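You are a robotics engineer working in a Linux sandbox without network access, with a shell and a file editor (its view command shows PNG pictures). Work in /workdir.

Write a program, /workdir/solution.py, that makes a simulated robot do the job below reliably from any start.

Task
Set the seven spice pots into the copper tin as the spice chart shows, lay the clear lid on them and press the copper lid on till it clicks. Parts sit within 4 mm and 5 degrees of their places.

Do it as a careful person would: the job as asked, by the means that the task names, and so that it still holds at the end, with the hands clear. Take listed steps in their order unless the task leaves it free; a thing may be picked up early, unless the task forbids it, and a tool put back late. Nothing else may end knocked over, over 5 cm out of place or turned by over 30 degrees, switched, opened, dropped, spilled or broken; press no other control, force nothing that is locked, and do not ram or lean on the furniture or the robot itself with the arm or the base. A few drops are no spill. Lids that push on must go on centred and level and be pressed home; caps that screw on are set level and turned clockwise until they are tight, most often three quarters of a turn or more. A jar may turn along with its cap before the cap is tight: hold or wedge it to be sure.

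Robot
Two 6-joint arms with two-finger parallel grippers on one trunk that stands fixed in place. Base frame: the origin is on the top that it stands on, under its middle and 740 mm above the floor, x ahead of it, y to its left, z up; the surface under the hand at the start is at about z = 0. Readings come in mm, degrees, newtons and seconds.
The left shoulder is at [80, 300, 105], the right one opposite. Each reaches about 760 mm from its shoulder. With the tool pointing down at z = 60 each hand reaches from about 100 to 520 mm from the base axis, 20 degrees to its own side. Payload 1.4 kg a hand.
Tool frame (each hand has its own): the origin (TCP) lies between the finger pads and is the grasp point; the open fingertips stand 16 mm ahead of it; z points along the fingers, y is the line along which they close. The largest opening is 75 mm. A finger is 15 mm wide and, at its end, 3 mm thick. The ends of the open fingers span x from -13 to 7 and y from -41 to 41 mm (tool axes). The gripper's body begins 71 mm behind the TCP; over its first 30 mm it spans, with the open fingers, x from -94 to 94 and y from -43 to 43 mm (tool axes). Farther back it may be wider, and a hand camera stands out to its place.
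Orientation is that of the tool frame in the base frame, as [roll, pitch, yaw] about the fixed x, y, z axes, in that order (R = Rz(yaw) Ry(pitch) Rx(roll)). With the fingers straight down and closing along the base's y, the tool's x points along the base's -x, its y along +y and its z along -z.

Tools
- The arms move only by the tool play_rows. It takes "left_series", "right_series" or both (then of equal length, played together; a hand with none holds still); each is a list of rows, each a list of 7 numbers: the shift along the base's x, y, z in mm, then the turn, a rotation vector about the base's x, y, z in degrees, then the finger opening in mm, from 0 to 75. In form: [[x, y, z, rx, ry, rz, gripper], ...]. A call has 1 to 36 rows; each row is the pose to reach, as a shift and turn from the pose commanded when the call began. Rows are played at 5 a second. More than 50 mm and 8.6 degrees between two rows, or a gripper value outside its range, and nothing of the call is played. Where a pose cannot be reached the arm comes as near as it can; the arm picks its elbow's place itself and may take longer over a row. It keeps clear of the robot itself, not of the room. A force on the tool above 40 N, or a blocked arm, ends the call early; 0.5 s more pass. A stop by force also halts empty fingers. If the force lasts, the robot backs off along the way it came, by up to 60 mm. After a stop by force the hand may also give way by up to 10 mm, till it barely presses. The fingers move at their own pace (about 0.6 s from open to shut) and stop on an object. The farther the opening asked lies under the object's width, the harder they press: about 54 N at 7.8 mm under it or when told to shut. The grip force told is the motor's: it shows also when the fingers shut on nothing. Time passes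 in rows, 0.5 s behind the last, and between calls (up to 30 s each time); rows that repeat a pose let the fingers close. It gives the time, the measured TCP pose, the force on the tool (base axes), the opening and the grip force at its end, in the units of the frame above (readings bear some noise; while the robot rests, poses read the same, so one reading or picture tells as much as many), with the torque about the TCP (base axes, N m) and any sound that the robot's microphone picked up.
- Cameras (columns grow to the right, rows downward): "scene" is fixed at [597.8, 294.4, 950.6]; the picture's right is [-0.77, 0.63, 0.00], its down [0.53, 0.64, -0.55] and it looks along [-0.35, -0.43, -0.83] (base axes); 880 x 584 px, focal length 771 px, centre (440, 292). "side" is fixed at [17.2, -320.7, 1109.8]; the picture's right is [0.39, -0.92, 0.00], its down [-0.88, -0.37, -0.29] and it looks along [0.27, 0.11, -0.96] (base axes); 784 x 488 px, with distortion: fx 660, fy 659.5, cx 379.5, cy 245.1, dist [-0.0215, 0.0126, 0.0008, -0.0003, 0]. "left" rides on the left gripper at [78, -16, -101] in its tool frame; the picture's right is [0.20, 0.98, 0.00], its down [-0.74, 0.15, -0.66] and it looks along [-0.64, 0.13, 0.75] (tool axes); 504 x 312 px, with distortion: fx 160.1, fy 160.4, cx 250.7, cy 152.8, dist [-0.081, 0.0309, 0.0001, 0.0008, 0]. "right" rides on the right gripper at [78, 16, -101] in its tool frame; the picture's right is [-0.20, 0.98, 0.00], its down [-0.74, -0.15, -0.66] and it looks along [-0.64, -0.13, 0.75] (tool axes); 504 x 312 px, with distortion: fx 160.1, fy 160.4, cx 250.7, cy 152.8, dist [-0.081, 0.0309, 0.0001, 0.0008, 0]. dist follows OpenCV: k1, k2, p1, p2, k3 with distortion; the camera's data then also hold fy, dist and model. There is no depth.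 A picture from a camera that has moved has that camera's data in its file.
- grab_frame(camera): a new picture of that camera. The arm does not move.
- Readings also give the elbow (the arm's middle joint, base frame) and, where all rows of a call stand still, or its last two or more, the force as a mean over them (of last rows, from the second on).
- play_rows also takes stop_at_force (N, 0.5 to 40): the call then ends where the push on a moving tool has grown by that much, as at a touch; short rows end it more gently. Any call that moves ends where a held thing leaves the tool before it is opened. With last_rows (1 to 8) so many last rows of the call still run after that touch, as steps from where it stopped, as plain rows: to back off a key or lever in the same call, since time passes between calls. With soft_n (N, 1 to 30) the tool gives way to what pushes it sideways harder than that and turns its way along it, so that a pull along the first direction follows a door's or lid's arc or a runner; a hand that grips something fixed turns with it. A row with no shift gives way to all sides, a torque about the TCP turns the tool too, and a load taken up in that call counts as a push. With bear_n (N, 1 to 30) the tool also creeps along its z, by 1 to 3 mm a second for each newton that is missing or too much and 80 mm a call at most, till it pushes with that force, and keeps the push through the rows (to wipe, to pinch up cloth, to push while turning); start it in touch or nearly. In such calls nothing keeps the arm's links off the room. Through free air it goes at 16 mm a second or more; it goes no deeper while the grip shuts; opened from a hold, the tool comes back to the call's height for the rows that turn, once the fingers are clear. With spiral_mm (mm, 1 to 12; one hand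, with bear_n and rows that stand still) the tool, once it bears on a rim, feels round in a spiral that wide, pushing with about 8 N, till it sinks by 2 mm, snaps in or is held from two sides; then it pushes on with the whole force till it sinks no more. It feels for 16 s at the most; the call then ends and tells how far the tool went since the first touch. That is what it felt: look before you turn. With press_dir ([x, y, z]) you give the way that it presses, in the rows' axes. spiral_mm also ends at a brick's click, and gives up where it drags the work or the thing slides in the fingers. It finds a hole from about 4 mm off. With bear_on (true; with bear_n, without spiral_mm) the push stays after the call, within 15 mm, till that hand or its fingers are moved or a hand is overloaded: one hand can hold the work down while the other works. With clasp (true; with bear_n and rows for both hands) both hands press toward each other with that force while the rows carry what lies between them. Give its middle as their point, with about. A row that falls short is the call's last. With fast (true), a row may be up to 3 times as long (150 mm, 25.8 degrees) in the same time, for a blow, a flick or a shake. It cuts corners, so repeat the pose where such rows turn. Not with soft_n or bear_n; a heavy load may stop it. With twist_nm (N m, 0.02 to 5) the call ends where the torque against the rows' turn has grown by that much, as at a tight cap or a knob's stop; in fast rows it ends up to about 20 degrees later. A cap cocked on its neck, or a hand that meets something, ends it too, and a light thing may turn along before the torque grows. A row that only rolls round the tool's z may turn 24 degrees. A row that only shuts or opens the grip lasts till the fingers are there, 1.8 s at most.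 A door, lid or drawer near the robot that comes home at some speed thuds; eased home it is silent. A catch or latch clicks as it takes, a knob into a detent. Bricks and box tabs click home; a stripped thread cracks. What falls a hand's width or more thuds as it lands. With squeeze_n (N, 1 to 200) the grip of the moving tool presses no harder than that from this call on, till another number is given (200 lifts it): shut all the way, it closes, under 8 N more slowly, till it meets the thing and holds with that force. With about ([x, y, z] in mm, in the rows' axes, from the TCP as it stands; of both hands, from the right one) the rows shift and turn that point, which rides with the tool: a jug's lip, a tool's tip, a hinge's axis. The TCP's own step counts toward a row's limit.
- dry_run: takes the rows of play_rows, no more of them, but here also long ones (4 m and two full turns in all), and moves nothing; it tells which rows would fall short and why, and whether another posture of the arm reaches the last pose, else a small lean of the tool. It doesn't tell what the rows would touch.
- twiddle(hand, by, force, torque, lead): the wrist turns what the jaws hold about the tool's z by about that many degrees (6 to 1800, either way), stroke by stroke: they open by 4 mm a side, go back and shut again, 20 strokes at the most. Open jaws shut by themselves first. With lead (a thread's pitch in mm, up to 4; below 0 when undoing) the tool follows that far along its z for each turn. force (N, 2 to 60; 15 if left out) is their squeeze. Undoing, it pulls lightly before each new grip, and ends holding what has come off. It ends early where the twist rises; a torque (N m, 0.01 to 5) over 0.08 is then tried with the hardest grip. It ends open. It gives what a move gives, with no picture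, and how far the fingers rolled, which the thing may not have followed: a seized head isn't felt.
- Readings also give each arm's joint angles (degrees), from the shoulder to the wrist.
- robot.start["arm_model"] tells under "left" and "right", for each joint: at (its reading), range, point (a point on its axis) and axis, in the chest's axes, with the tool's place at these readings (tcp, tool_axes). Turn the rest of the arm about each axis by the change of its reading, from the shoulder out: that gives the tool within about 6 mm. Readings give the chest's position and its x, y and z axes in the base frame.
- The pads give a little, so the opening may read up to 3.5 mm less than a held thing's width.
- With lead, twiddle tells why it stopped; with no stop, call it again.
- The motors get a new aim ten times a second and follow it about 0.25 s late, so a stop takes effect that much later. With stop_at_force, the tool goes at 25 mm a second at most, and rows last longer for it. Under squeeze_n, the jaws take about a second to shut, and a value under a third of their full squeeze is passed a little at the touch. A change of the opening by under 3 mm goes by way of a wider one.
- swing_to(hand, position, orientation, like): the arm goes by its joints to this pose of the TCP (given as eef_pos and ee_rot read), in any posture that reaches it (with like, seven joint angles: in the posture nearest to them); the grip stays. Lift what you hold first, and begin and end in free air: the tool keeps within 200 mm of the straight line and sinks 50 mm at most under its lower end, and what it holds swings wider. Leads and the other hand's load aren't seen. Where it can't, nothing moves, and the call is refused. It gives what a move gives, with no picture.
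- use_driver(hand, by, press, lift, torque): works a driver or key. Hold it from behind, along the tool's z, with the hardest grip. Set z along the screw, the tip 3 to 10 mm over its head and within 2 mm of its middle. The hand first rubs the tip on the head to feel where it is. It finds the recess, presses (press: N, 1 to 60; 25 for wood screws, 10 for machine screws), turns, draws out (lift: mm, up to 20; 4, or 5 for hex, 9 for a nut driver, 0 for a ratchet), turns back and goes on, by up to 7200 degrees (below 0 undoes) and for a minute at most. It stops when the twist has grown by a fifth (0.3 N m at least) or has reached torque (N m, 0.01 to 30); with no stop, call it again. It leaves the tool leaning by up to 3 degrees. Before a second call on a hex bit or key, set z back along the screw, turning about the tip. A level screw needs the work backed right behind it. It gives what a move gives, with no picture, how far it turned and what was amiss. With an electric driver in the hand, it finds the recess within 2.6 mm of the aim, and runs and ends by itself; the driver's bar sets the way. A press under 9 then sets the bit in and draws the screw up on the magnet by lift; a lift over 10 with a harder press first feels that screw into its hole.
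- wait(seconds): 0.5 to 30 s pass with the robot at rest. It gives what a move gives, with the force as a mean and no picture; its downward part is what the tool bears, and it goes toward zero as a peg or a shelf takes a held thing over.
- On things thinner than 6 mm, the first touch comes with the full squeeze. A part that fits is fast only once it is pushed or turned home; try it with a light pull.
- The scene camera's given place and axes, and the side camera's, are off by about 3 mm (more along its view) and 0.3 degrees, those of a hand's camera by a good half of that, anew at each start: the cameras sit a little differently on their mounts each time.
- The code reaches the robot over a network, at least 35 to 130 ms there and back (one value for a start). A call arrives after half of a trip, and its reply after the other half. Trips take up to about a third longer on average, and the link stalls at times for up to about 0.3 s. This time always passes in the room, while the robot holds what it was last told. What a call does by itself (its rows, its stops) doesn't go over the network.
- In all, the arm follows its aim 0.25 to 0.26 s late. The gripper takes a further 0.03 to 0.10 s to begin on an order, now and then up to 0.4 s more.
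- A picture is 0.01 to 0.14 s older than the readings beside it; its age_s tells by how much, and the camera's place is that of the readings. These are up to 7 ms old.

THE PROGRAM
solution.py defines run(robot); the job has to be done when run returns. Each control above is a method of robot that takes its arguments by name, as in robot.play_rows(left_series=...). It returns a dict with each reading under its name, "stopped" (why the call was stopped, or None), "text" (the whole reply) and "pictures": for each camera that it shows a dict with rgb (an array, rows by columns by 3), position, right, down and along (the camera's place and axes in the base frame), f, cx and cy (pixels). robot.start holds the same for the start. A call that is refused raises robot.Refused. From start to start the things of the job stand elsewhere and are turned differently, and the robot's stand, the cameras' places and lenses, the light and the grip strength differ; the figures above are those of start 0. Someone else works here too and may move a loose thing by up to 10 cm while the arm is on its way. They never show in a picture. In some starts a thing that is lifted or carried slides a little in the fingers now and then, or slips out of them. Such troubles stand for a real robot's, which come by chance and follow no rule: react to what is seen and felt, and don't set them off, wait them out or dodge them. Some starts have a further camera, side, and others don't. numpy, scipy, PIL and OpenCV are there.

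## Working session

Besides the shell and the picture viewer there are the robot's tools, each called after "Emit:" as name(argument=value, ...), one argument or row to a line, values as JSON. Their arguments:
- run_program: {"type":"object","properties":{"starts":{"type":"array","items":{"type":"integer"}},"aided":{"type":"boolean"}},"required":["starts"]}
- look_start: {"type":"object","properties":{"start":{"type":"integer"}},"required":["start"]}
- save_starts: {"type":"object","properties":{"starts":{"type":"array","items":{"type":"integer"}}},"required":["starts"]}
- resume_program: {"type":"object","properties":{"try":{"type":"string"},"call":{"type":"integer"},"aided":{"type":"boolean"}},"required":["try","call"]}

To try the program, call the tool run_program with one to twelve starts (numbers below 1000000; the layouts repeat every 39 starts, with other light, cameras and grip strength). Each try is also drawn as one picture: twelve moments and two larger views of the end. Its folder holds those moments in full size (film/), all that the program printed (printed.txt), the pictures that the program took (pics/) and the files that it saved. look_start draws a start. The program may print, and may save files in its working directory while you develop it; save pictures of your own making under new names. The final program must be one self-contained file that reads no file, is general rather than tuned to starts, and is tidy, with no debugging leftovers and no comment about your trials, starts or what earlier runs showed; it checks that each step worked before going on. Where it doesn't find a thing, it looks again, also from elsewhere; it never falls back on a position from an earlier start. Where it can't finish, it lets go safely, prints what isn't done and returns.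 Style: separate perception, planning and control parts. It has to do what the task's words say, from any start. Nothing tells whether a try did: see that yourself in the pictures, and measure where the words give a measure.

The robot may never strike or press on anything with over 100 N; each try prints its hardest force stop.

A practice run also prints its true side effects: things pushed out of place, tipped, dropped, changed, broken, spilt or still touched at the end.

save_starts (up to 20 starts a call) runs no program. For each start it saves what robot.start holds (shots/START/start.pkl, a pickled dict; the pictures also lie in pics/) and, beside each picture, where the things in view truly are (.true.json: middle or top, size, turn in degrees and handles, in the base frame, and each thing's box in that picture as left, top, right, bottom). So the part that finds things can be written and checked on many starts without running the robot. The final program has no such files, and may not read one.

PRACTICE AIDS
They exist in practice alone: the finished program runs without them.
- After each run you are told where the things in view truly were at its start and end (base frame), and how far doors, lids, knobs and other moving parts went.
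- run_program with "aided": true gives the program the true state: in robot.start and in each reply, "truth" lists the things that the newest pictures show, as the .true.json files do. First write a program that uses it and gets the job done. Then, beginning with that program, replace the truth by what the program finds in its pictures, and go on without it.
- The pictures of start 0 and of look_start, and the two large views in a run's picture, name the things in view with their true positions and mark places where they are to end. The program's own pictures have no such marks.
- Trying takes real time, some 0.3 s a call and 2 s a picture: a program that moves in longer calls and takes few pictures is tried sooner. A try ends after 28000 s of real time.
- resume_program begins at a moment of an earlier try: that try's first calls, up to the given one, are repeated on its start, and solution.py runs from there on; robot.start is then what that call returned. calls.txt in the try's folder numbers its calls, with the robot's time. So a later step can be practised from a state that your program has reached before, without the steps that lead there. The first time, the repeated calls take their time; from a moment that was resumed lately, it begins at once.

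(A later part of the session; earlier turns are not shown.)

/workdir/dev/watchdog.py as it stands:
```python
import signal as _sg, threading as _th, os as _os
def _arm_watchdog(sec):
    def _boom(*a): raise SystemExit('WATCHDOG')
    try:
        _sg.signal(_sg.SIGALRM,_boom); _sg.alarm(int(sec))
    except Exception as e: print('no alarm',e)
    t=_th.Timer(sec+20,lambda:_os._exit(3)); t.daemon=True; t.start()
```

```bash
cd /workdir/dev; cat p0.py; cat build.sh
```

```text
"""Fill the masala dabba: seven pots as on the chart, the clear lid, the copper lid.

Every part is round and of known size, so its rim gives its pose in a picture. One Kalman
filter holds the poses of the parts together with the errors of the arms and the cameras,
and the hands are steered by that estimate.

Lengths are in mm and angles in radians, unless a name or a docstring says degrees. Poses are
4 x 4 matrices. A part's frame lies in the middle of its top rim, z up. The hand frame is the
tool frame turned over: z points from the fingertips to the wrist, x away from the camera.
"""
from contextlib import suppress
from dataclasses import dataclass

import cv2
import numpy as np
from scipy import ndimage
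from scipy.spatial.transform import Rotation

# ======================================================================================
# The job
# ======================================================================================

RIDGE, FALL, RISE = 0, 1, -1  # how the brightness runs, going outward across a contour
RED, BLUE = 0, 2


@dataclass(frozen=True)
class Shape:
    radius: float
    hole: float  # radius inside which one can see through
    height: float  # from the foot to the top rim
    knob: float  # height of the knob over the top rim
    channel: int  # colour channel in which the contours show best
    contours: tuple  # (radius, depth under the top rim, kind)
    swatch: tuple  # (inner radius, outer radius, depth) of the patch that shows the colour


POT_SHAPE = Shape(27.8, 0.0, 36.0, 0.0, BLUE, ((27.1, 0.0, RIDGE),), (2.0, 13.0, 4.0))
TIN_SHAPE = Shape(90.0, 88.5, 46.0, 0.0, BLUE, ((89.7, 0.0, FALL),), (83.0, 86.0, 0.0))
CLEAR_SHAPE = Shape(85.5, 80.0, 4.0, 13.0, BLUE, ((79.8, 0.5, RISE), (85.4, 0.5, FALL)),
                    (82.0, 83.0, 0.0))
COPPER_SHAPE = Shape(93.5, 74.0, 26.5, 16.5, RED, ((73.8, 0.0, RISE), (93.5, 0.3, FALL)),
                     (80.0, 88.0, 0.0))
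KNOB_RADIUS = 11.0

TIN, CLEAR_LID, COPPER_LID = "tin", "clear lid", "copper lid"

# The spice chart: the pots in the order of its steps, each with its bearing from the middle
# of the tin (degrees from straight ahead, to the left). Salt stands in the middle.
CHART = {"salt": None, "fennel": -90, "chilli": -30, "turmeric": 30,
         "cumin": 90, "dry mango": 150, "mustard": -150}
RING_RADIUS = 58.2

SHAPES = {TIN: TIN_SHAPE, COPPER_LID: COPPER_SHAPE, CLEAR_LID: CLEAR_SHAPE,
          **{name: POT_SHAPE for name in CHART}}

# Colours as (log red/green, log green/blue, log green): mean and spread.
COLOURS = {
    "salt": ((0.055, 0.095, 5.10), (0.04, 0.05, 0.30)),
    "fennel": ((-0.11, 0.68, 4.50), (0.06, 0.12, 0.35)),
    "chilli": ((0.98, 0.18, 3.70), (0.12, 0.07, 0.40)),
    "turmeric": ((0.36, 1.20, 4.80), (0.06, 0.14, 0.35)),
    "cumin": ((0.32, 0.36, 3.80), (0.06, 0.07, 0.38)),
    "dry mango": ((0.17, 0.325, 4.90), (0.04, 0.05, 0.30)),
    "mustard": ((0.11, 0.09, 3.60), (0.05, 0.06, 0.33)),
    TIN: ((0.07, 0.13, 4.80), (0.06, 0.07, 0.50)),
    CLEAR_LID: ((0.07, 0.13, 5.00), (0.07, 0.08, 0.45)),
    COPPER_LID: ((0.55, 0.50, 4.45), (0.10, 0.12, 0.45)),
}

PALE = "salt"  # as bright as the steel around it, so its rim shows only faintly

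BOARD_TOP = 10.0
BOARD_EDGE_BAND = (100.0, 180.0)  # x within which a pot may stand across the board's near edge
TIN_FLOOR = 4.0
WORK_AREA = ((60.0, 580.0), (-700.0, 640.0))
CHART_FOOT_X, CHART_LEAN = 510.0, 0.5  # the chart leans back from this line, mm per mm
SIDES = {"right": -1, "left": 1}

# ======================================================================================
# Geometry
# ======================================================================================


def pose(position=(0, 0, 0), rotation=None):
    result = np.eye(4)
    result[:3, 3] = position
    if rotation is not None:
        result[:3, :3] = rotation
    return result


def turn(vector):
    return Rotation.from_rotvec(vector).as_matrix()


def turn_between(start, end):
    """Rotation vector that takes one pose's axes to the other's."""
    change = end[..., :3, :3] @ np.swapaxes(start[..., :3, :3], -1, -2)
    return Rotation.from_matrix(change).as_rotvec()


def twist_between(start, end):
    return np.r_[end[:3, 3] - start[:3, 3], turn_between(start, end)]


def facing(heading, lean=0.0):
    """Axes that face along a heading, their -z leaning forward (both in degrees)."""
    return turn([0, 0, np.radians(heading)]) @ turn([0, -np.radians(lean), 0])


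def nudged(frame, twist):
    """The pose shifted, and turned about its own origin, by a 6-vector."""
    return pose(frame[:3, 3] + twist[:3], turn(twist[3:]) @ frame[:3, :3])


def raised(frames, height):
    result = np.array(frames)
    result[..., 2, 3] += height
    return result


def transform(frames, points):
    return points @ np.swapaxes(frames[..., :3, :3], -1, -2) + frames[..., None, :3, 3]


def unit(vectors):
    return vectors / np.linalg.norm(vectors, axis=-1, keepdims=True)


def skew(vector):
    x, y, z = vector
    return np.array([[0, -z, y], [z, 0, -x], [-y, x, 0]])


def wrap(angle):
    return (angle + np.pi) % (2 * np.pi) - np.pi


def spokes(count):
    angles = np.arange(count) * 2 * np.pi / count
    return np.stack([np.cos(angles), np.sin(angles), np.zeros(count)], 1)


def rim_frame(states):
    """Frames of round parts from their states (x, y, z, axis slope in x, axis slope in y)."""
    states = np.asarray(states, float)
    one = np.ones(states.shape[:-1])
    frames = np.zeros(one.shape + (4, 4))
    frames[..., :3, 2] = unit(np.stack([states[..., 3], states[..., 4], one], -1))
    frames[..., :3, 0] = unit(np.stack([one, 0 * one, -states[..., 3]], -1))
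    frames[..., :3, 1] = np.cross(frames[..., :3, 2], frames[..., :3, 0])
    frames[..., :3, 3] = states[..., :3]
    frames[..., 3, 3] = 1
    return frames


def rim_state(frame):
    return np.r_[frame[:3, 3], frame[:2, 2] / frame[2, 2]]


def tilt_degrees(frame):
    return np.degrees(np.arccos(np.clip(frame[2, 2], -1, 1)))


def level_gap(a, b):
    """Distance between two poses, seen from above."""
    return np.linalg.norm(a[:2, 3] - b[:2, 3])


# ======================================================================================
# The robot's build
# ======================================================================================

TOOL_TO_HAND = np.diag([-1.0, 1.0, -1.0])
JOINTS = [0, 1, 3, 4, 5, 6]  # the third of the seven reported joints is fixed
WIDE_OPEN = 75.0
FINGERTIP = np.array([-2.0, 0.0, -16.0])  # middle of the fingers' ends
FINGER_BACK = -7.0
FINGER_SECTIONS = np.array([(-16, 3.5, 2.5), (12, 28, 7.5), (52, 70, 26), (66, 94, 26)], float)
# Edges of the right hand's open fingers that its camera sees against the background.
FINGER_OUTLINE = np.array([
    ((-7, 40.3, -11), (-7, 44.0, 10)), ((-7, 45.2, 14), (-7, 59.3, 48)),
    ((0, 59.0, 64.8), (25, 59.0, 64.8)), ((56, 40.4, 38), (8, 37.1, -10)),
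    ((-7, -43.5, 9), (-7, -39.8, -11)), ((-7, -53.2, 34), (-7, -44.8, 14)),
    ((8, -36.8, -10), (56, -40.7, 38))])
PALM = np.array([(x, y, z) for x in (-8, 43, 94) for y in (-50, 0, 50) for z in (62, 100)], float)
CAMERA_BOX = np.array([(x, y, z) for x in (-96, -68) for y in (-30, 0, 30) for z in (86, 118)],
                      float)


def mirrored(side, points):
    """Points of the right hand, carried over to the hand on this side."""
    return points * [1, -SIDES[side], 1]


def finger_points(opening, heights, sign):
    """Corners of one finger's cross-sections. FINGER_SECTIONS holds (z, front x, thickness)."""
    levels, fronts, thicknesses = FINGER_SECTIONS.T
    return np.array([(x, sign * (opening / 2 + y), z) for z in heights
                     for x in (FINGER_BACK, np.interp(z, levels, fronts))
                     for y in (0, np.interp(z, levels, thicknesses))])


class Kinematics:
    """One arm: a turntable, three parallel hinges, a side hinge and a roll."""

    UPRIGHT = np.radians([0, 0, 90, 90, 90, 0])

    def __init__(self, start, side):
        model = start["arm_model"][side]
        chest = np.array(start["chest position"])
        self.limits = np.radians(model["range"])[JOINTS]
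        self._angles = np.radians(model["at"])[JOINTS]
        self._points = np.array(model["point"])[JOINTS] + chest
        self._axes = unit(np.array(model["axis"])[JOINTS])
        self._tcp = np.array(model["tcp"]) + chest
        tcp, axes, points = self.forward(self.UPRIGHT)
        wrist = points[5] + axes[5] * ((points[4] - points[5]) @ axes[5])
        self.base = points[0, :2]
        self._wrist = wrist - tcp
        self._signs = np.sign([axes[0, 2], axes[4, 0], axes[5, 2]])
        chain = np.array([p[0] - self.base[0] + 1j * p[2] for p in (*points[1:4], wrist)])
        self._shoulder = chain[0]
        self._links = np.diff(chain)

    def forward(self, angles):
        """The TCP's position, the joints' axes and a point on each."""
        rotation, shift, axes, points = np.eye(3), np.zeros(3), [], []
        for axis, point, change in zip(self._axes, self._points, angles - self._angles):
            axes.append(rotation @ axis)
            points.append(rotation @ point + shift)
            rotation = rotation @ turn(axis * change)
            shift = points[-1] - rotation @ point
        return rotation @ self._tcp + shift, np.array(axes), np.array(points)

    def inverse(self, hands, bias=0.0):
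        """For hand poses: joint angles, the room to their limits in degrees, elbow positions.

        The bias is what the joints read beyond their true angles.
        """
        rotations = hands[..., :3, :3]
        wrist = hands[..., :3, 3] + rotations @ self._wrist
        outward = (wrist[..., 0] - self.base[0]) + 1j * (wrist[..., 1] - self.base[1])
        azimuth = np.angle(outward)
        cos, sin = np.cos(azimuth), np.sin(azimuth)
        ahead = cos[..., None] * rotations[..., 0, :] + sin[..., None] * rotations[..., 1, :]
        across = cos[..., None] * rotations[..., 1, :] - sin[..., None] * rotations[..., 0, :]
        pitch = np.arctan2(ahead[..., 2], rotations[..., 2, 2])
        sway = -np.arcsin(np.clip(across[..., 2], -1, 1))
        roll = np.arctan2(across[..., 0], across[..., 1])
        upper, fore, last = self._links
        reach = np.abs(outward) + 1j * wrist[..., 2] - self._shoulder - last * np.exp(-1j * pitch)
        cosine = (np.abs(reach) ** 2 - abs(upper) ** 2 - abs(fore) ** 2) / (2 * abs(upper * fore))
        bend = np.arccos(np.clip(cosine, -1, 1))
        rise = np.angle(reach) + np.angle(abs(upper) + abs(fore) * np.exp(1j * bend))
        shoulder = np.angle(upper) - rise
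        elbow = bend - np.angle(upper / fore)
        angles = self.UPRIGHT + bias + np.stack(
            [self._signs[0] * azimuth, shoulder, elbow, pitch - shoulder - elbow,
             self._signs[1] * sway, self._signs[2] * roll], -1)
        room = np.minimum(angles - self.limits[:, 0], self.limits[:, 1] - angles).min(-1)
        room = np.minimum(np.degrees(room), (np.degrees(bend) - 15) / 2)
        joint = self._shoulder + abs(upper) * np.exp(1j * rise)
        elbows = np.stack([self.base[0] + cos * joint.real, self.base[1] + sin * joint.real,
                           joint.imag], -1)
        return angles, room, elbows


class Readings:
    """The newest reply of the robot that holds readings."""

    def __init__(self, reply):
        self.reply = reply

    def hand(self, side):
        tool = Rotation.from_euler("xyz", self.reply[side + "_ee_rot"], degrees=True)
        return pose(self.reply[side + "_eef_pos"], tool.as_matrix() @ TOOL_TO_HAND)

    def angles(self, side):
        return np.radians(self.reply[side + "_joint angles"])[JOINTS]

    def opening(self, side):
        return self.reply[side + "_gripper_width"]

    def force(self, side):
        return np.array(self.reply[side + "_ft_force"])


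#!/bin/bash
cd /workdir/dev
if [ "$1" = final ]; then cat p0.py p1.py p2.py p3.py p4.py > ../solution.py
else (cat p0.py p1.py p2.py p3.py p4.py watchdog.py; echo "_LIMIT=${1:-500}"; cat tail.py $2) > ../solution.py; fi
python3 -m py_compile ../solution.py
```

```bash
cd /workdir/dev; cat p2.py; cat p3.py
```

```text
# ======================================================================================
# Planning
# ======================================================================================

CARRY_HEIGHT = 70.0  # of a carried part's foot
TRAVEL_HEIGHT = 102.0  # of an empty hand
TURN_STEP = np.radians(7.5)  # per row
POT_GRIP_DEPTH = 11.0
RELEASE_GAP = 5.0  # how much wider than the part the fingers open in the tin
HEADINGS = np.array([pose(rotation=facing(heading)) for heading in range(-180, 180, 6)])
LID_SEAT = 18.0  # height of the shut lid's top rim over the tin's

# The hand as balls (x, y, z, radius) and the camera mast as capsules (end, end, radius).
HAND_BALLS = np.array([(12, 40, 69, 36), (12, -40, 69, 36), (66, 40, 69, 36), (66, -40, 69, 36),
                       (0, 38, -14, 13), (0, -38, -14, 13), (-92, 0, 118, 22), (45, 0, 190, 50)])
MAST = (((0, 0, -5), (0, 0, 10), 48.0), ((0, 0, 0), (0, 0, 120), 28.0),
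        ((0, 0, 130), (-160, 0, 560), 20.0))


def place_of(name, tin):
    """Where a part belongs, given the tin's frame."""
    pot_rims = tin[2, 3] - TIN_SHAPE.height + TIN_FLOOR + POT_SHAPE.height
    lid_rims = {CLEAR_LID: pot_rims + CLEAR_SHAPE.height, COPPER_LID: tin[2, 3] + LID_SEAT}
    height = lid_rims.get(name, pot_rims)
    offset = np.zeros(3) if CHART.get(name) is None else facing(CHART[name])[:, 0] * RING_RADIUS
    return pose(np.r_[tin[:2, 3], height] + offset)


def grip_width(shape):
    return 2 * (KNOB_RADIUS if shape.knob else shape.radius)


def grips_for(shape):
    """Hand poses in a part's frame, with a small cost for the less handy ones.

    A pot is held across its wall just under the rim, so that only the thin fingertips go
    between its neighbours; a lid is held by its knob.
    """
    if shape.knob:
        options = [(lean, 0.0, 2.5 + 0.1 * abs(lean)) for lean in (-10, 0, 10, 20, 28)]
    else:
        options = [(lean, shift, -POT_GRIP_DEPTH) for lean in (0, 10, 20, 28) for shift in (-3, 0, 3)]
        options += [(lean, 0.15 * lean, -POT_GRIP_DEPTH - 4) for lean in (-12, -24, -36, -48)]
    grips = [pose([shift, 0, height] - facing(0, lean) @ FINGERTIP, facing(0, lean))
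             for lean, shift, height in options]
    costs = [((lean - 6) / 35) ** 2 + (shift / 8) ** 2 for lean, shift, _ in options]
    return np.array(grips), np.array(costs)


def hand_points(opening):
    """Points on the hand's surface, dense at the fingertips."""
    heights = [*range(-16, 8, 2), 12, 30, 52, 66]
    corners = np.vstack([finger_points(opening, heights, sign) for sign in (1, -1)])
    return np.vstack([corners, (corners[1::4] + corners[3::4]) / 2, PALM, CAMERA_BOX])


def distance_to_part(points, shape, frame):
    local = (points - frame[:3, 3]) @ frame[:3, :3]
    radial = np.hypot(local[..., 0], local[..., 1])

    def distance(beside, above):
        return np.where(above > 0, np.hypot(np.maximum(beside, 0), above), np.maximum(beside, above))

    beside = radial - shape.radius
    if shape is TIN_SHAPE:
        beside = np.maximum(beside, shape.hole - radial)
    result = distance(beside, local[..., 2])
    if shape.knob:
        result = np.minimum(result, distance(radial - KNOB_RADIUS, local[..., 2] - shape.knob))
    return result


def distance_to_capsule(points, start, end, radius):
    start, axis = np.asarray(start, float), np.subtract(end, start)
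    share = np.clip(((points - start) * axis).sum(-1) / (axis * axis).sum(-1), 0, 1)
    return np.linalg.norm(points - start - share[..., None] * axis, axis=-1) - radius


def shortfall(value, ample, least):
    """A cost that is zero from ample on, one at least, and without bound below that."""
    return np.where(value < least, np.inf, (np.maximum(ample - value, 0) / (ample - least)) ** 2)


def above(hands, height):
    """The poses lifted to a height, unless they are higher."""
    return raised(hands, np.maximum(height - hands[..., 2, 3], 0))


def carry_lift(shape, frame):
    """How far a part must rise from a place to pass over the others."""
    return max(CARRY_HEIGHT + (6 if shape.knob else 0) + shape.height - frame[2, 3], 10.0)


@dataclass
class Plan:
    side: str
    grasp: np.ndarray  # the hand's pose in the frame of the part as it stands
    opening: float
    cost: float
    stopover: np.ndarray = None  # where to set the part down if it cannot go straight to its place


class Planner:
    """Chooses the arm, the grip and the hand's heading. The parts are round, so the heading
    for setting one down is free of the heading for picking it up."""

    STOPOVER_COST = 2.5

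    def __init__(self, scene, arms):
        self.scene, self.arms = scene, arms
        self._unreachable = {side: [] for side in SIDES}

    def rule_out(self, side, hand):
        """Keep later plans away from a pose that the arm cannot take."""
        self._unreachable[side].append(hand)

    def left_bound(self):
        """The y up to which there is surely room before the wall on the left."""
        ys = [self.scene.frame(name)[1, 3] for name in self.scene.known]
        beyond_tin = self.scene.frame(TIN)[1, 3] + 430 if TIN in self.scene.known else 0
        return max(395, beyond_tin, max(ys, default=0) + 110)

    def parking(self, side):
        y = min(420, self.left_bound() - 125) if side == "left" else -420
        offset = y - self.arms[side].base[1]
        return pose([270, y, 185], facing(np.degrees(np.arctan2(offset, 190)), 14))

    def posture_cost(self, side, hands):
        """Cost of hand poses by their nearness to joint limits, the robot itself and the room."""
        arm, other = self.arms[side], next(s for s in SIDES if s != side)
        _, room, elbows = arm.inverse(hands, self.scene.calibration.joint_bias(side))
        balls, radii = transform(hands, HAND_BALLS[:, :3]), HAND_BALLS[:, 3]
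        parked = transform(self.parking(other), np.array([(0, 0, 60), (45, 0, 190)]))
        capsules = [*MAST, (np.r_[arm.base, 100], elbows[..., None, :], 41.0), (*parked, 85.0)]
        capsules += [(np.r_[a.base, 0], np.r_[a.base, 91], 62.0) for a in self.arms.values()]
        body = (np.min([distance_to_capsule(balls, *c) for c in capsules], 0) - radii).min(-1)
        chart = (CHART_FOOT_X + CHART_LEAN * balls[..., 2] - balls[..., 0] - radii).min(-1)
        wall = self.left_bound() - np.maximum((balls[..., 1] + radii).max(-1), elbows[..., 1] + 55)
        cost = (1.5 * shortfall(room, 10, 1.5) + 5 * shortfall(body, 25, -8)
                + 2 * shortfall(wall, 30, 5) + 3 * np.minimum(shortfall(chart, 12, -10), 2))
        for failed in self._unreachable[side]:
            moved = np.linalg.norm(balls - transform(failed, HAND_BALLS[:, :3]), axis=-1).max(-1)
            cost += 4 * shortfall(moved, 60, 18)
        return cost

    def costs(self, side, hands, opening, lift, parts):
        """Cost of coming down to hand poses among the parts, and of rising from them."""
        cost = self.posture_cost(side, hands) + self.posture_cost(side, raised(hands, lift)) / 2
        usable = np.isfinite(cost)
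        points = transform(hands[usable], hand_points(opening))
        gap = np.full(len(points), np.inf)
        for shape, frame in parts:
            if level_gap(frame, hands[0, 0]) < shape.radius + 140:
                gap = np.minimum(gap, distance_to_part(points, shape, frame).min(-1))
        cost[usable] += 8 * shortfall(gap, 5, -3)
        return cost

    def direct(self, name, source, target):
        """The best way for one hand to take a part from one place to another, or None."""
        shape, parts = SHAPES[name], self.scene.parts(but=[name])
        grips, handiness = grips_for(shape)
        grasps = HEADINGS[None] @ grips[:, None]
        narrow = grip_width(shape) + RELEASE_GAP
        best = None
        for side in SIDES:
            placing = self.costs(side, target @ grasps, narrow, carry_lift(shape, target), parts)
            for opening, extra in ((narrow + 13, 0.0), (narrow + 2, 1.5)):
                picking = self.costs(side, source @ grasps, opening, carry_lift(shape, source), parts)
                total = picking + (placing.min(1) + handiness + extra)[:, None]
                index = np.unravel_index(total.argmin(), total.shape)
                if total[index] < (best.cost if best else np.inf):
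                    best = Plan(side, grasps[index], opening, total[index])
        return best

    def plan(self, name, target):
        """How to pick a part up: to go straight to the target, or to a free spot on the way."""
        source = self.scene.frame(name)
        best = self.direct(name, source, target)
        if best and best.cost < 2 * self.STOPOVER_COST:
            return best
        for spot in self.free_spots(name, source, target)[:8]:
            first, second = self.direct(name, source, spot), self.direct(name, spot, target)
            if first and second:
                cost = first.cost + second.cost + self.STOPOVER_COST
                if best is None or cost < best.cost:
                    best = Plan(first.side, first.grasp, first.opening, cost, spot)
        return best

    def free_spots(self, name, source, target):
        """Free places on the board between the arms, those nearest to the way first."""
        shape, parts = SHAPES[name], self.scene.parts(but=[name])
        spots = [pose([x, y, BOARD_TOP + shape.height])
                 for x in np.linspace(180 + shape.radius, 460 - shape.radius, 5)
                 for y in np.linspace(-270 + shape.radius, 200 - shape.radius, 9)]
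        free = [spot for spot in spots if all(
            level_gap(spot, frame) > shape.radius + other.radius + 18 for other, frame in parts)]
        return sorted(free, key=lambda spot: level_gap(spot, source) + 1.5 * level_gap(spot, target))

    def heading_for(self, name, side, target):
        """The turn about the upright with which a held part is best set down, or None."""
        shape = SHAPES[name]
        hands = (target @ HEADINGS @ self.scene.grip(name))[None]
        cost = self.costs(side, hands, grip_width(shape) + RELEASE_GAP, carry_lift(shape, target),
                          self.scene.parts(but=[name]))[0]
        roll = self.arms[side].inverse(hands[0])[0][:, 5] - self.scene.readings.angles(side)[5]
        cost += 0.15 * np.abs(roll)
        return HEADINGS[cost.argmin()] if np.isfinite(cost.min()) else None

    def viewpoint(self, side, point, height):
        """A hand pose from which its camera looks down on a point, and its cost."""
        ahead = np.array([pose([shift, 0, 0], facing(0, lean))
                          for shift, lean in ((25, 0), (25, 12), (-10, 12), (-50, 22))])
        hands = pose(np.r_[point[:2], height]) @ HEADINGS[None] @ ahead[:, None]
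        roll = self.arms[side].inverse(hands)[0][..., 5]
        cost = self.posture_cost(side, hands) + 0.3 * roll ** 2 + 0.4 * np.arange(4)[:, None]
        index = np.unravel_index(cost.argmin(), cost.shape)
        return hands[index], cost[index]

    def aim(self, name):
        """A part's place in the tin; for a pot, shifted a little toward the middle of its gap."""
        place = place_of(name, self.scene.frame(TIN))
        if name not in CHART:
            return place
        shifts = np.vstack([spokes(12)[:, :2] * radius for radius in (0.0, 0.5, 1.0, 1.5)])
        cost = 0.5 * (shifts ** 2).sum(1)
        for other in {TIN, *self.scene.in_tin()} - {name}:
            apart = np.linalg.norm(place[:2, 3] + shifts - self.scene.frame(other)[:2, 3], axis=1)
            gap = TIN_SHAPE.hole - apart if other == TIN else apart - POT_SHAPE.radius
            cost += np.clip(2.5 + POT_SHAPE.radius - gap, 0, 6) ** 2
        place[:2, 3] += shifts[cost.argmin()]
        return place

    def drop_risk(self, name, points):
        """How likely a pot would be to tip over if it fell at these points (x, y)."""
        risk = 0.2 * (np.abs(points[..., 0] - np.mean(BOARD_EDGE_BAND)) < 25)
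        for shape, frame in self.scene.parts(but=[name]):
            apart = np.linalg.norm(points - frame[:2, 3], axis=-1)
            over = apart < shape.radius + POT_SHAPE.radius
            if shape is TIN_SHAPE:
                over &= apart > shape.hole - POT_SHAPE.radius
            risk = np.maximum(risk, over * (0.3 if shape is CLEAR_SHAPE else 1.0))
        return risk

    def route(self, side, start, end, load=None):
        """A path between two raised poses by way of the best of many corners.

        It keeps a carried pot off the other parts as far as it can, and turns the hand where
        there is room, the way that the wrist can roll.
        """
        base, ends = self.arms[side].base, np.array([start[:3, 3], end[:3, 3]])
        corners = np.array([ends.mean(0)] + [
            (x, y, ends[:, 2].max()) for x in range(115, 450, 30)
            for y in np.linspace(ends[:, 1].min() - 110, ends[:, 1].max() + 110, 15)])[:, None]
        shares = np.linspace(0, 1, 17)[:, None]
        tracks = np.concatenate([ends[0] + shares * (corners - ends[0]),
                                 corners + shares[1:] * (ends[1] - corners)], 1)
        lengths = np.linalg.norm(np.diff(tracks, axis=1, prepend=tracks[:, :1]), axis=-1)
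        risk = self.drop_risk(load, tracks[..., :2]) if load in CHART else 0 * lengths
        radial = np.linalg.norm(tracks[..., :2] - base, axis=-1)
        progress = np.cumsum((lengths + 1e-6) * np.where((risk > 0.5) | (radial < 170), 0.05, 1), 1)
        progress /= progress[:, -1:]
        progress[:, 0] = 0
        hands = turning_poses(tracks, progress, start, end, base)
        posture = np.minimum(self.posture_cost(side, hands), 40)
        if load:
            posture += np.minimum(shortfall(radial - SHAPES[load].radius, 90, 55), 40)
        best = ((lengths * (1 + 10 * risk + posture)).sum(1) + 10 * posture.max(1)).argmin()
        whole_turn = np.linalg.norm(turn_between(hands[best, :-1], hands[best, 1:]), axis=-1)
        rows = np.r_[0, np.cumsum(np.maximum(lengths[best, 1:] / 38, whole_turn / TURN_STEP) + 1e-6)]
        marks = np.linspace(0, rows[-1], int(rows[-1]) + 2)[1:]
        points = np.stack([np.interp(marks, rows, axis) for axis in tracks[best].T], -1)
        return list(turning_poses(points, np.interp(marks, rows, progress[best]), start, end, base))


def turning_poses(points, shares, start, end, base):
    """Poses at the points whose axes have gone these shares of the way from start to end."""

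    def heading(frame):
        azimuth = np.arctan2(*(frame[:2, 3] - base)[::-1])
        return azimuth + wrap(np.arctan2(frame[1, 0], frame[0, 0]) - azimuth)

    swing = np.array([0, 0, heading(end) - heading(start)])
    lean = turn_between(start, nudged(end, np.r_[0, 0, 0, -swing]))
    flat = shares.reshape(-1, 1)
    poses = np.tile(np.eye(4), (len(flat), 1, 1))
    poses[:, :3, :3] = turn(flat * swing) @ turn(flat * lean) @ start[:3, :3]
    poses[:, :3, 3] = points.reshape(-1, 3)
    return poses.reshape(shares.shape + (4, 4))


def straight_path(start, end, step):
    twist = twist_between(start, end)
    count = int(max(np.linalg.norm(twist[:3]) / step, np.linalg.norm(twist[3:]) / TURN_STEP)) + 1
    return [nudged(start, twist * (i + 1) / count) for i in range(count)]


# ======================================================================================
# Control
# ======================================================================================


class Setback(Exception):
    """A step did not work out; it may be tried again after a new look."""


class Arm:
    """Moves one hand to true poses."""

    ROWS_PER_CALL = 20  # keeps a call's turn well under half a circle

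    def __init__(self, robot, side, scene, planner):
        self.robot, self.side, self.planner = robot, side, planner
        self.readings, self.calibration = scene.readings, scene.calibration
        self.opening = WIDE_OPEN
        self.heard = ""

    def hand(self):
        return self.calibration.hand(self.side)

    def width(self):
        return self.readings.opening(self.side)

    def _series(self, twists):
        return {self.side + "_series": [
            [*map(float, twist[:3]), *map(float, np.degrees(twist[3:])), float(self.opening)]
            for twist in twists]}

    def play(self, twists, **options):
        """Play rows. Gives whether they ran to their end."""
        self.readings.reply = self.robot.play_rows(**self._series(twists), **options)
        self.heard += str(self.readings.reply.get("heard", ""))
        return not self.readings.reply["stopped"]

    def _follow(self, path, **options):
        origin = self.readings.hand(self.side)
        for stretch in np.array_split(np.array(path), -(-len(path) // self.ROWS_PER_CALL)):
            twists = [twist_between(origin, waypoint) for waypoint in stretch]
            if not self.play(twists + twists[-1:], **options):
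                return False
            origin = stretch[-1]
        return True

    def can_reach(self, target):
        origin = self.readings.hand(self.side)
        path = straight_path(origin, self.calibration.reading_for(self.side, target), 20)
        reply = self.robot.dry_run(**self._series([twist_between(origin, p) for p in path]))
        return "fall short" not in reply["text"]

    def move(self, target, step=12.0, **options):
        """Go straight to a pose."""
        reading = self.calibration.reading_for(self.side, target)
        return self._follow(straight_path(self.readings.hand(self.side), reading, step), **options)

    def travel(self, target, load=None):
        """Go from one raised pose to another."""
        reading = self.calibration.reading_for(self.side, target)
        path = self.planner.route(self.side, self.readings.hand(self.side), reading, load)
        return self._follow(path) and np.linalg.norm(self.hand()[:3, 3] - target[:3, 3]) < 15

    def align(self, target, point, tolerance, tries=3):
        """Correct the pose till a point that rides with the hand is right. Gives what is left."""
        for attempt in range(tries + 1):
            hand = self.hand()
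            error = transform(target, point[None])[0] - transform(hand, point[None])[0]
            if attempt == tries or (np.linalg.norm(error[:2]) < tolerance and abs(error[2]) < 2.2):
                return np.linalg.norm(error)
            self.move(nudged(hand, 0.85 * twist_between(hand, target)))

    def bear_down(self, force, rows=6, **options):
        self.play(np.zeros((rows, 6)), bear_n=force, press_dir=[0, 0, -1], **options)

    def set_opening(self, opening):
        self.opening = min(opening, WIDE_OPEN)
        if not self.play(np.zeros((2, 6))):
            self.play(np.zeros((2, 6)))
```

```bash
cd /workdir/dev; cat p4.py
```

```text
# ======================================================================================
# The steps of the job
# ======================================================================================


class Job:
    ATTEMPTS = 8
    GUARD_FORCE = 16.0
    TOLERANCE = 3.3  # seen from above; leaves room for the error of the measurement

    # Where the hands look for the parts: (x, y toward the arm's own side).
    LOOKOUTS = ((300, 130), (170, 60), (400, 60), (330, 380))
    MORE_LOOKOUTS = ((170, 450), (300, 0), (420, 200), (200, 230), (420, 480), (290, 580),
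                     (130, 140), (220, -100), (420, -100))

    def __init__(self, robot):
        self.robot = robot
        kinematics = {side: Kinematics(robot.start, side) for side in SIDES}
        self.scene = Scene(robot, Readings(robot.start), kinematics)
        self.planner = Planner(self.scene, kinematics)
        self.arms = {side: Arm(robot, side, self.scene, self.planner) for side in SIDES}
        self.parked = set()
        self.to_do = [*CHART, CLEAR_LID, COPPER_LID]

    def carry_out(self):
        self.survey()
        for name in list(self.to_do):
            if name == CLEAR_LID:
                self.check_pots()
            if name not in CHART:
                self.scene.covered = set(self.scene.in_tin()) - set(self.to_do)
            self.put_in_place(name)
            self.to_do.remove(name)

    # ---- taking turns

    def use(self, side):
        """Clear the other arm out of the way and give this one."""
        for other in SIDES:
            if other != side:
                self.park(other)
        self.parked.discard(side)
        return self.arms[side]

    def park(self, side):
        if side not in self.parked:
            self.go_empty(self.arms[side], self.planner.parking(side))
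            self.parked.add(side)

    @staticmethod
    def go_empty(arm, target):
        if arm.hand()[2, 3] < TRAVEL_HEIGHT - 8:
            arm.move(above(arm.hand(), TRAVEL_HEIGHT))
        return arm.travel(target)

    # ---- finding things

    def sees(self, name, side):
        return name in self.scene.look(side) or name in self.scene.look(side)

    def look_at(self, point, side=None, height=135.0):
        views = {s: self.planner.viewpoint(s, point, height) for s in ([side] if side else SIDES)}
        side = min(views, key=lambda s: views[s][1] + (s in self.parked))
        hand, cost = views[side]
        if cost < 4:
            arm = self.use(side)
            if arm.hand()[2, 3] > TRAVEL_HEIGHT - 8:
                arm.opening = WIDE_OPEN
            self.go_empty(arm, hand)
            self.scene.look(side)

    def survey(self):
        """Find all parts, and see them from near by, which also calibrates both arms."""
        scene = self.scene
        for camera in scene.fixed_cameras:
            scene.study(camera, self.robot.start["pictures"][camera])
        for side, sign in SIDES.items():
            for x, y in self.LOOKOUTS:
                self.look_at((x, min(y * sign, self.planner.left_bound() - 150)), side)
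        for name in SHAPES:
            if name in scene.known - scene.confirmed:
                self.look_at(scene.frame(name)[:3, 3])
        self.find(*SHAPES)

    def find(self, *names):
        """Look around till the places of these parts are known, first where they last were."""
        scene = self.scene

        def wanted():
            return [name for name in names if name not in scene.known]

        sides = sorted(SIDES, key=lambda side: side in self.parked)
        stations = [(scene.last_seen[name], None, 125) for name in wanted() if name in scene.last_seen]
        stations += [((x, y * SIDES[side]), side, height)
                     for points, height in ((self.LOOKOUTS, 125), (self.MORE_LOOKOUTS, 110))
                     for side in sides for x, y in points]
        for count, station in enumerate(stations):
            if wanted():
                self.look_at(*station)
            for camera in scene.fixed_cameras:
                if wanted() and count % 3 == 0:
                    scene.look(camera)
        if wanted():
            raise Setback("not found: " + ", ".join(wanted()))

    # ---- checking

    def is_in_place(self, name):
        if not self.scene.known >= {name, TIN}:
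            return False
        if name == COPPER_LID and not any(self.clicked(arm) for arm in self.arms.values()):
            return False
        frame, place = self.scene.frame(name), place_of(name, self.scene.frame(TIN))
        tolerance = self.TOLERANCE if name in CHART else 5.0  # the tin's wall centres a lid
        return (level_gap(frame, place) < tolerance and abs(frame[2, 3] - place[2, 3]) < 3
                and tilt_degrees(frame) < (4 if name in CHART else 1.8))

    @staticmethod
    def clicked(arm):
        return "snap" in arm.heard or "click" in arm.heard

    def check_pots(self):
        """Look over the filled tin, and reset any pot that a later one has pushed aside."""
        for _ in range(3):
            self.look_at(self.scene.frame(TIN)[:3, 3], height=110)
            self.find(TIN, *CHART)
            astray = [name for name in CHART if not self.is_in_place(name)]
            if not astray:
                return
            for name in astray:
                self.put_in_place(name)

    # ---- moving one part

    def put_in_place(self, name):
        trouble = "it does not sit right"
        for _ in range(self.ATTEMPTS):
            self.find(name, TIN)
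            if self.is_in_place(name):
                return
            try:
                plan = self.pick_up(name)
                self.set_down(name, plan.stopover)
            except Setback as setback:
                trouble = str(setback)
                print(f"{name}: {trouble}")
                self.put_aside()
        if not self.is_in_place(name):
            raise Setback(f"{name}: {trouble}")

    def approach(self, name):
        """Bring a hand over a part and see that it still stands there. Gives the plan."""
        scene = self.scene
        for _ in range(8):
            self.find(name, TIN)
            expected = scene.frame(name)
            plan = self.planner.plan(name, self.planner.aim(name))
            if plan is None:
                self.look_at(expected[:3, 3])
                break
            arm = self.use(plan.side)
            if arm.hand()[2, 3] < TRAVEL_HEIGHT - 8:
                arm.move(above(arm.hand(), TRAVEL_HEIGHT))
            arm.opening = plan.opening
            arm.travel(above(expected @ raised(plan.grasp, 30), TRAVEL_HEIGHT))
            if not self.sees(name, plan.side):
                scene.forget(name)
                continue
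            found = scene.frame(name)
            if level_gap(expected, found) < 10 and tilt_degrees(np.linalg.inv(expected) @ found) < 5:
                if arm.can_reach(found @ plan.grasp):
                    return plan
                self.planner.rule_out(plan.side, found @ plan.grasp)
        raise Setback("found no way to get a hand to it")

    def pick_up(self, name):
        scene, shape = self.scene, SHAPES[name]
        plan = self.approach(name)
        arm, poised = self.arms[plan.side], raised(plan.grasp, 22)
        arm.move(scene.frame(name) @ poised)
        if not self.sees(name, plan.side) or level_gap(arm.hand(), scene.frame(name) @ poised) > 10:
            raise Setback("it is no longer under the hand")
        arm.align(scene.frame(name) @ poised, FINGERTIP, 2.0)
        grasp = scene.frame(name) @ plan.grasp
        if (not arm.move(grasp, 5, stop_at_force=self.GUARD_FORCE)
                or arm.align(grasp, FINGERTIP, 1.2) > 4):
            self.planner.rule_out(plan.side, grasp)
            arm.move(raised(arm.hand(), 30))
            raise Setback("the fingers did not get down to it")
        arm.set_opening(0)
        if abs(arm.width() - grip_width(shape) + 1.5) > 4:
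            arm.set_opening(plan.opening)
            scene.forget(name)
            raise Setback("the fingers did not shut on it")
        lift = carry_lift(shape, scene.frame(name))
        scene.attach(name, plan.side)
        arm.move(raised(arm.hand(), lift), 10)
        self.watch_load(name)
        return plan

    def watch_load(self, name):
        """See that a part is still held, and how. Gives the names of the parts seen."""
        arm = self.arms[self.scene.holder[name]]
        if arm.width() < grip_width(SHAPES[name]) - 8:
            self.scene.forget(name)
            arm.move(above(raised(arm.hand(), 5), TRAVEL_HEIGHT))
            arm.set_opening(WIDE_OPEN)
            raise Setback("it slipped out of the fingers")
        return self.scene.look(arm.side)

    def set_down(self, name, spot=None):
        """Set a held part on a spot, or else in its place in the tin, and let go."""
        scene, shape = self.scene, SHAPES[name]
        arm = self.arms[scene.holder[name]]

        def target():
            return self.planner.aim(name) if spot is None else spot

        def hand_at(height):
            return raised(target() @ heading @ scene.grip(name), height)

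        stages = {CLEAR_LID: (12, 3), COPPER_LID: (15,)}.get(name, (48, 39, 20, 4))
        for _ in range(6):
            expected = target()
            heading = self.planner.heading_for(name, arm.side, expected)
            if heading is None:
                raise Setback("this grip does not reach its place")
            arm.travel(hand_at(carry_lift(shape, expected)), name)
            if TIN not in self.watch_load(name) and spot is None:
                self.find_tin_again(name)
            if level_gap(expected, target()) > 8:
                continue
            if not arm.can_reach(hand_at(0)):
                self.planner.rule_out(arm.side, hand_at(0))
                continue
            if self.lower(name, hand_at, stages if spot is None else (5,)):
                if name != COPPER_LID or spot is not None:
                    arm.move(hand_at(-1), 3, stop_at_force=self.GUARD_FORCE)
                    return self.let_go(name)
                if self.press_home(arm, hand_at):
                    return self.let_go(name)
            arm.move(raised(arm.hand(), carry_lift(shape, scene.frame(name))), 8)
            self.watch_load(name)
        raise Setback("it does not go into its place")

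    def lower(self, name, hand_at, stages):
        """Bring a held part down through these heights, with a look and a correction at each."""
        arm = self.arms[self.scene.holder[name]]
        for height in stages:
            unhindered = arm.move(hand_at(height), 5, stop_at_force=self.GUARD_FORCE)
            self.watch_load(name)
            on_course = TIN in self.scene.known and level_gap(arm.hand(), hand_at(height)) < 8
            if not (unhindered and on_course):
                return False
            foot = np.linalg.inv(self.scene.grip(name)) @ [0, 0, -SHAPES[name].height, 1]
            arm.align(hand_at(height), foot[:3], 1.0)
        return True

    def press_home(self, arm, hand_at):
        """Seat the copper lid over the tin's rim and press. Gives whether it clicked."""
        arm.heard = ""
        arm.move(hand_at(-1), 2, stop_at_force=8)
        on_rim = arm.hand()[2, 3] > hand_at(4.5)[2, 3]
        arm.bear_down(28, **({"spiral_mm": 4} if on_rim else {}))
        if not self.clicked(arm) and arm.hand()[2, 3] < hand_at(1)[2, 3]:
            arm.move(raised(arm.hand(), -6), 1, stop_at_force=10)
        arm.bear_down(2)
        return self.clicked(arm)

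    def find_tin_again(self, name):
        """The tin did not show under a held part: unless that hides it, look for it."""
        scene = self.scene
        self.watch_load(name)
        for camera in (scene.holder[name], *scene.fixed_cameras):
            if TIN not in scene.known:
                scene.look(camera)
        if TIN not in scene.known:
            raise Setback("the tin is not where it was")

    def let_go(self, name):
        arm = self.arms[self.scene.holder[name]]
        self.scene.detach(name)
        arm.set_opening(grip_width(SHAPES[name]) + RELEASE_GAP * (1 if name in CHART else 3))
        arm.move(raised(arm.hand(), 22), 5)
        arm.opening = WIDE_OPEN
        arm.move(above(raised(arm.hand(), 20), TRAVEL_HEIGHT))
        self.sees(name, arm.side)

    def put_aside(self):
        """Set whatever is held down on a free spot, or failing that on what lies under it."""
        scene = self.scene
        for name, side in list(scene.holder.items()):
            arm, here = self.arms[side], scene.frame(name)
            spots = [spot for spot in self.planner.free_spots(name, here, here)[:12]
                     if self.planner.heading_for(name, side, spot) is not None]
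            for spot in spots[:3]:
                if name in scene.holder:
                    with suppress(Setback):
                        self.set_down(name, spot)
            if name in scene.holder:
                depth = scene.frame(name)[2, 3] - SHAPES[name].height
                arm.move(raised(arm.hand(), -depth), 4, stop_at_force=8)
                self.let_go(name)

    def withdraw(self):
        self.put_aside()
        for side in SIDES:
            self.park(side)


def run(robot):
    job = Job(robot)
    try:
        job.carry_out()
    except (Setback, robot.Refused) as trouble:
        print(f"Stopped, {trouble}. Not done: {', '.join(job.to_do)}.")
    finally:
        job.withdraw()
```

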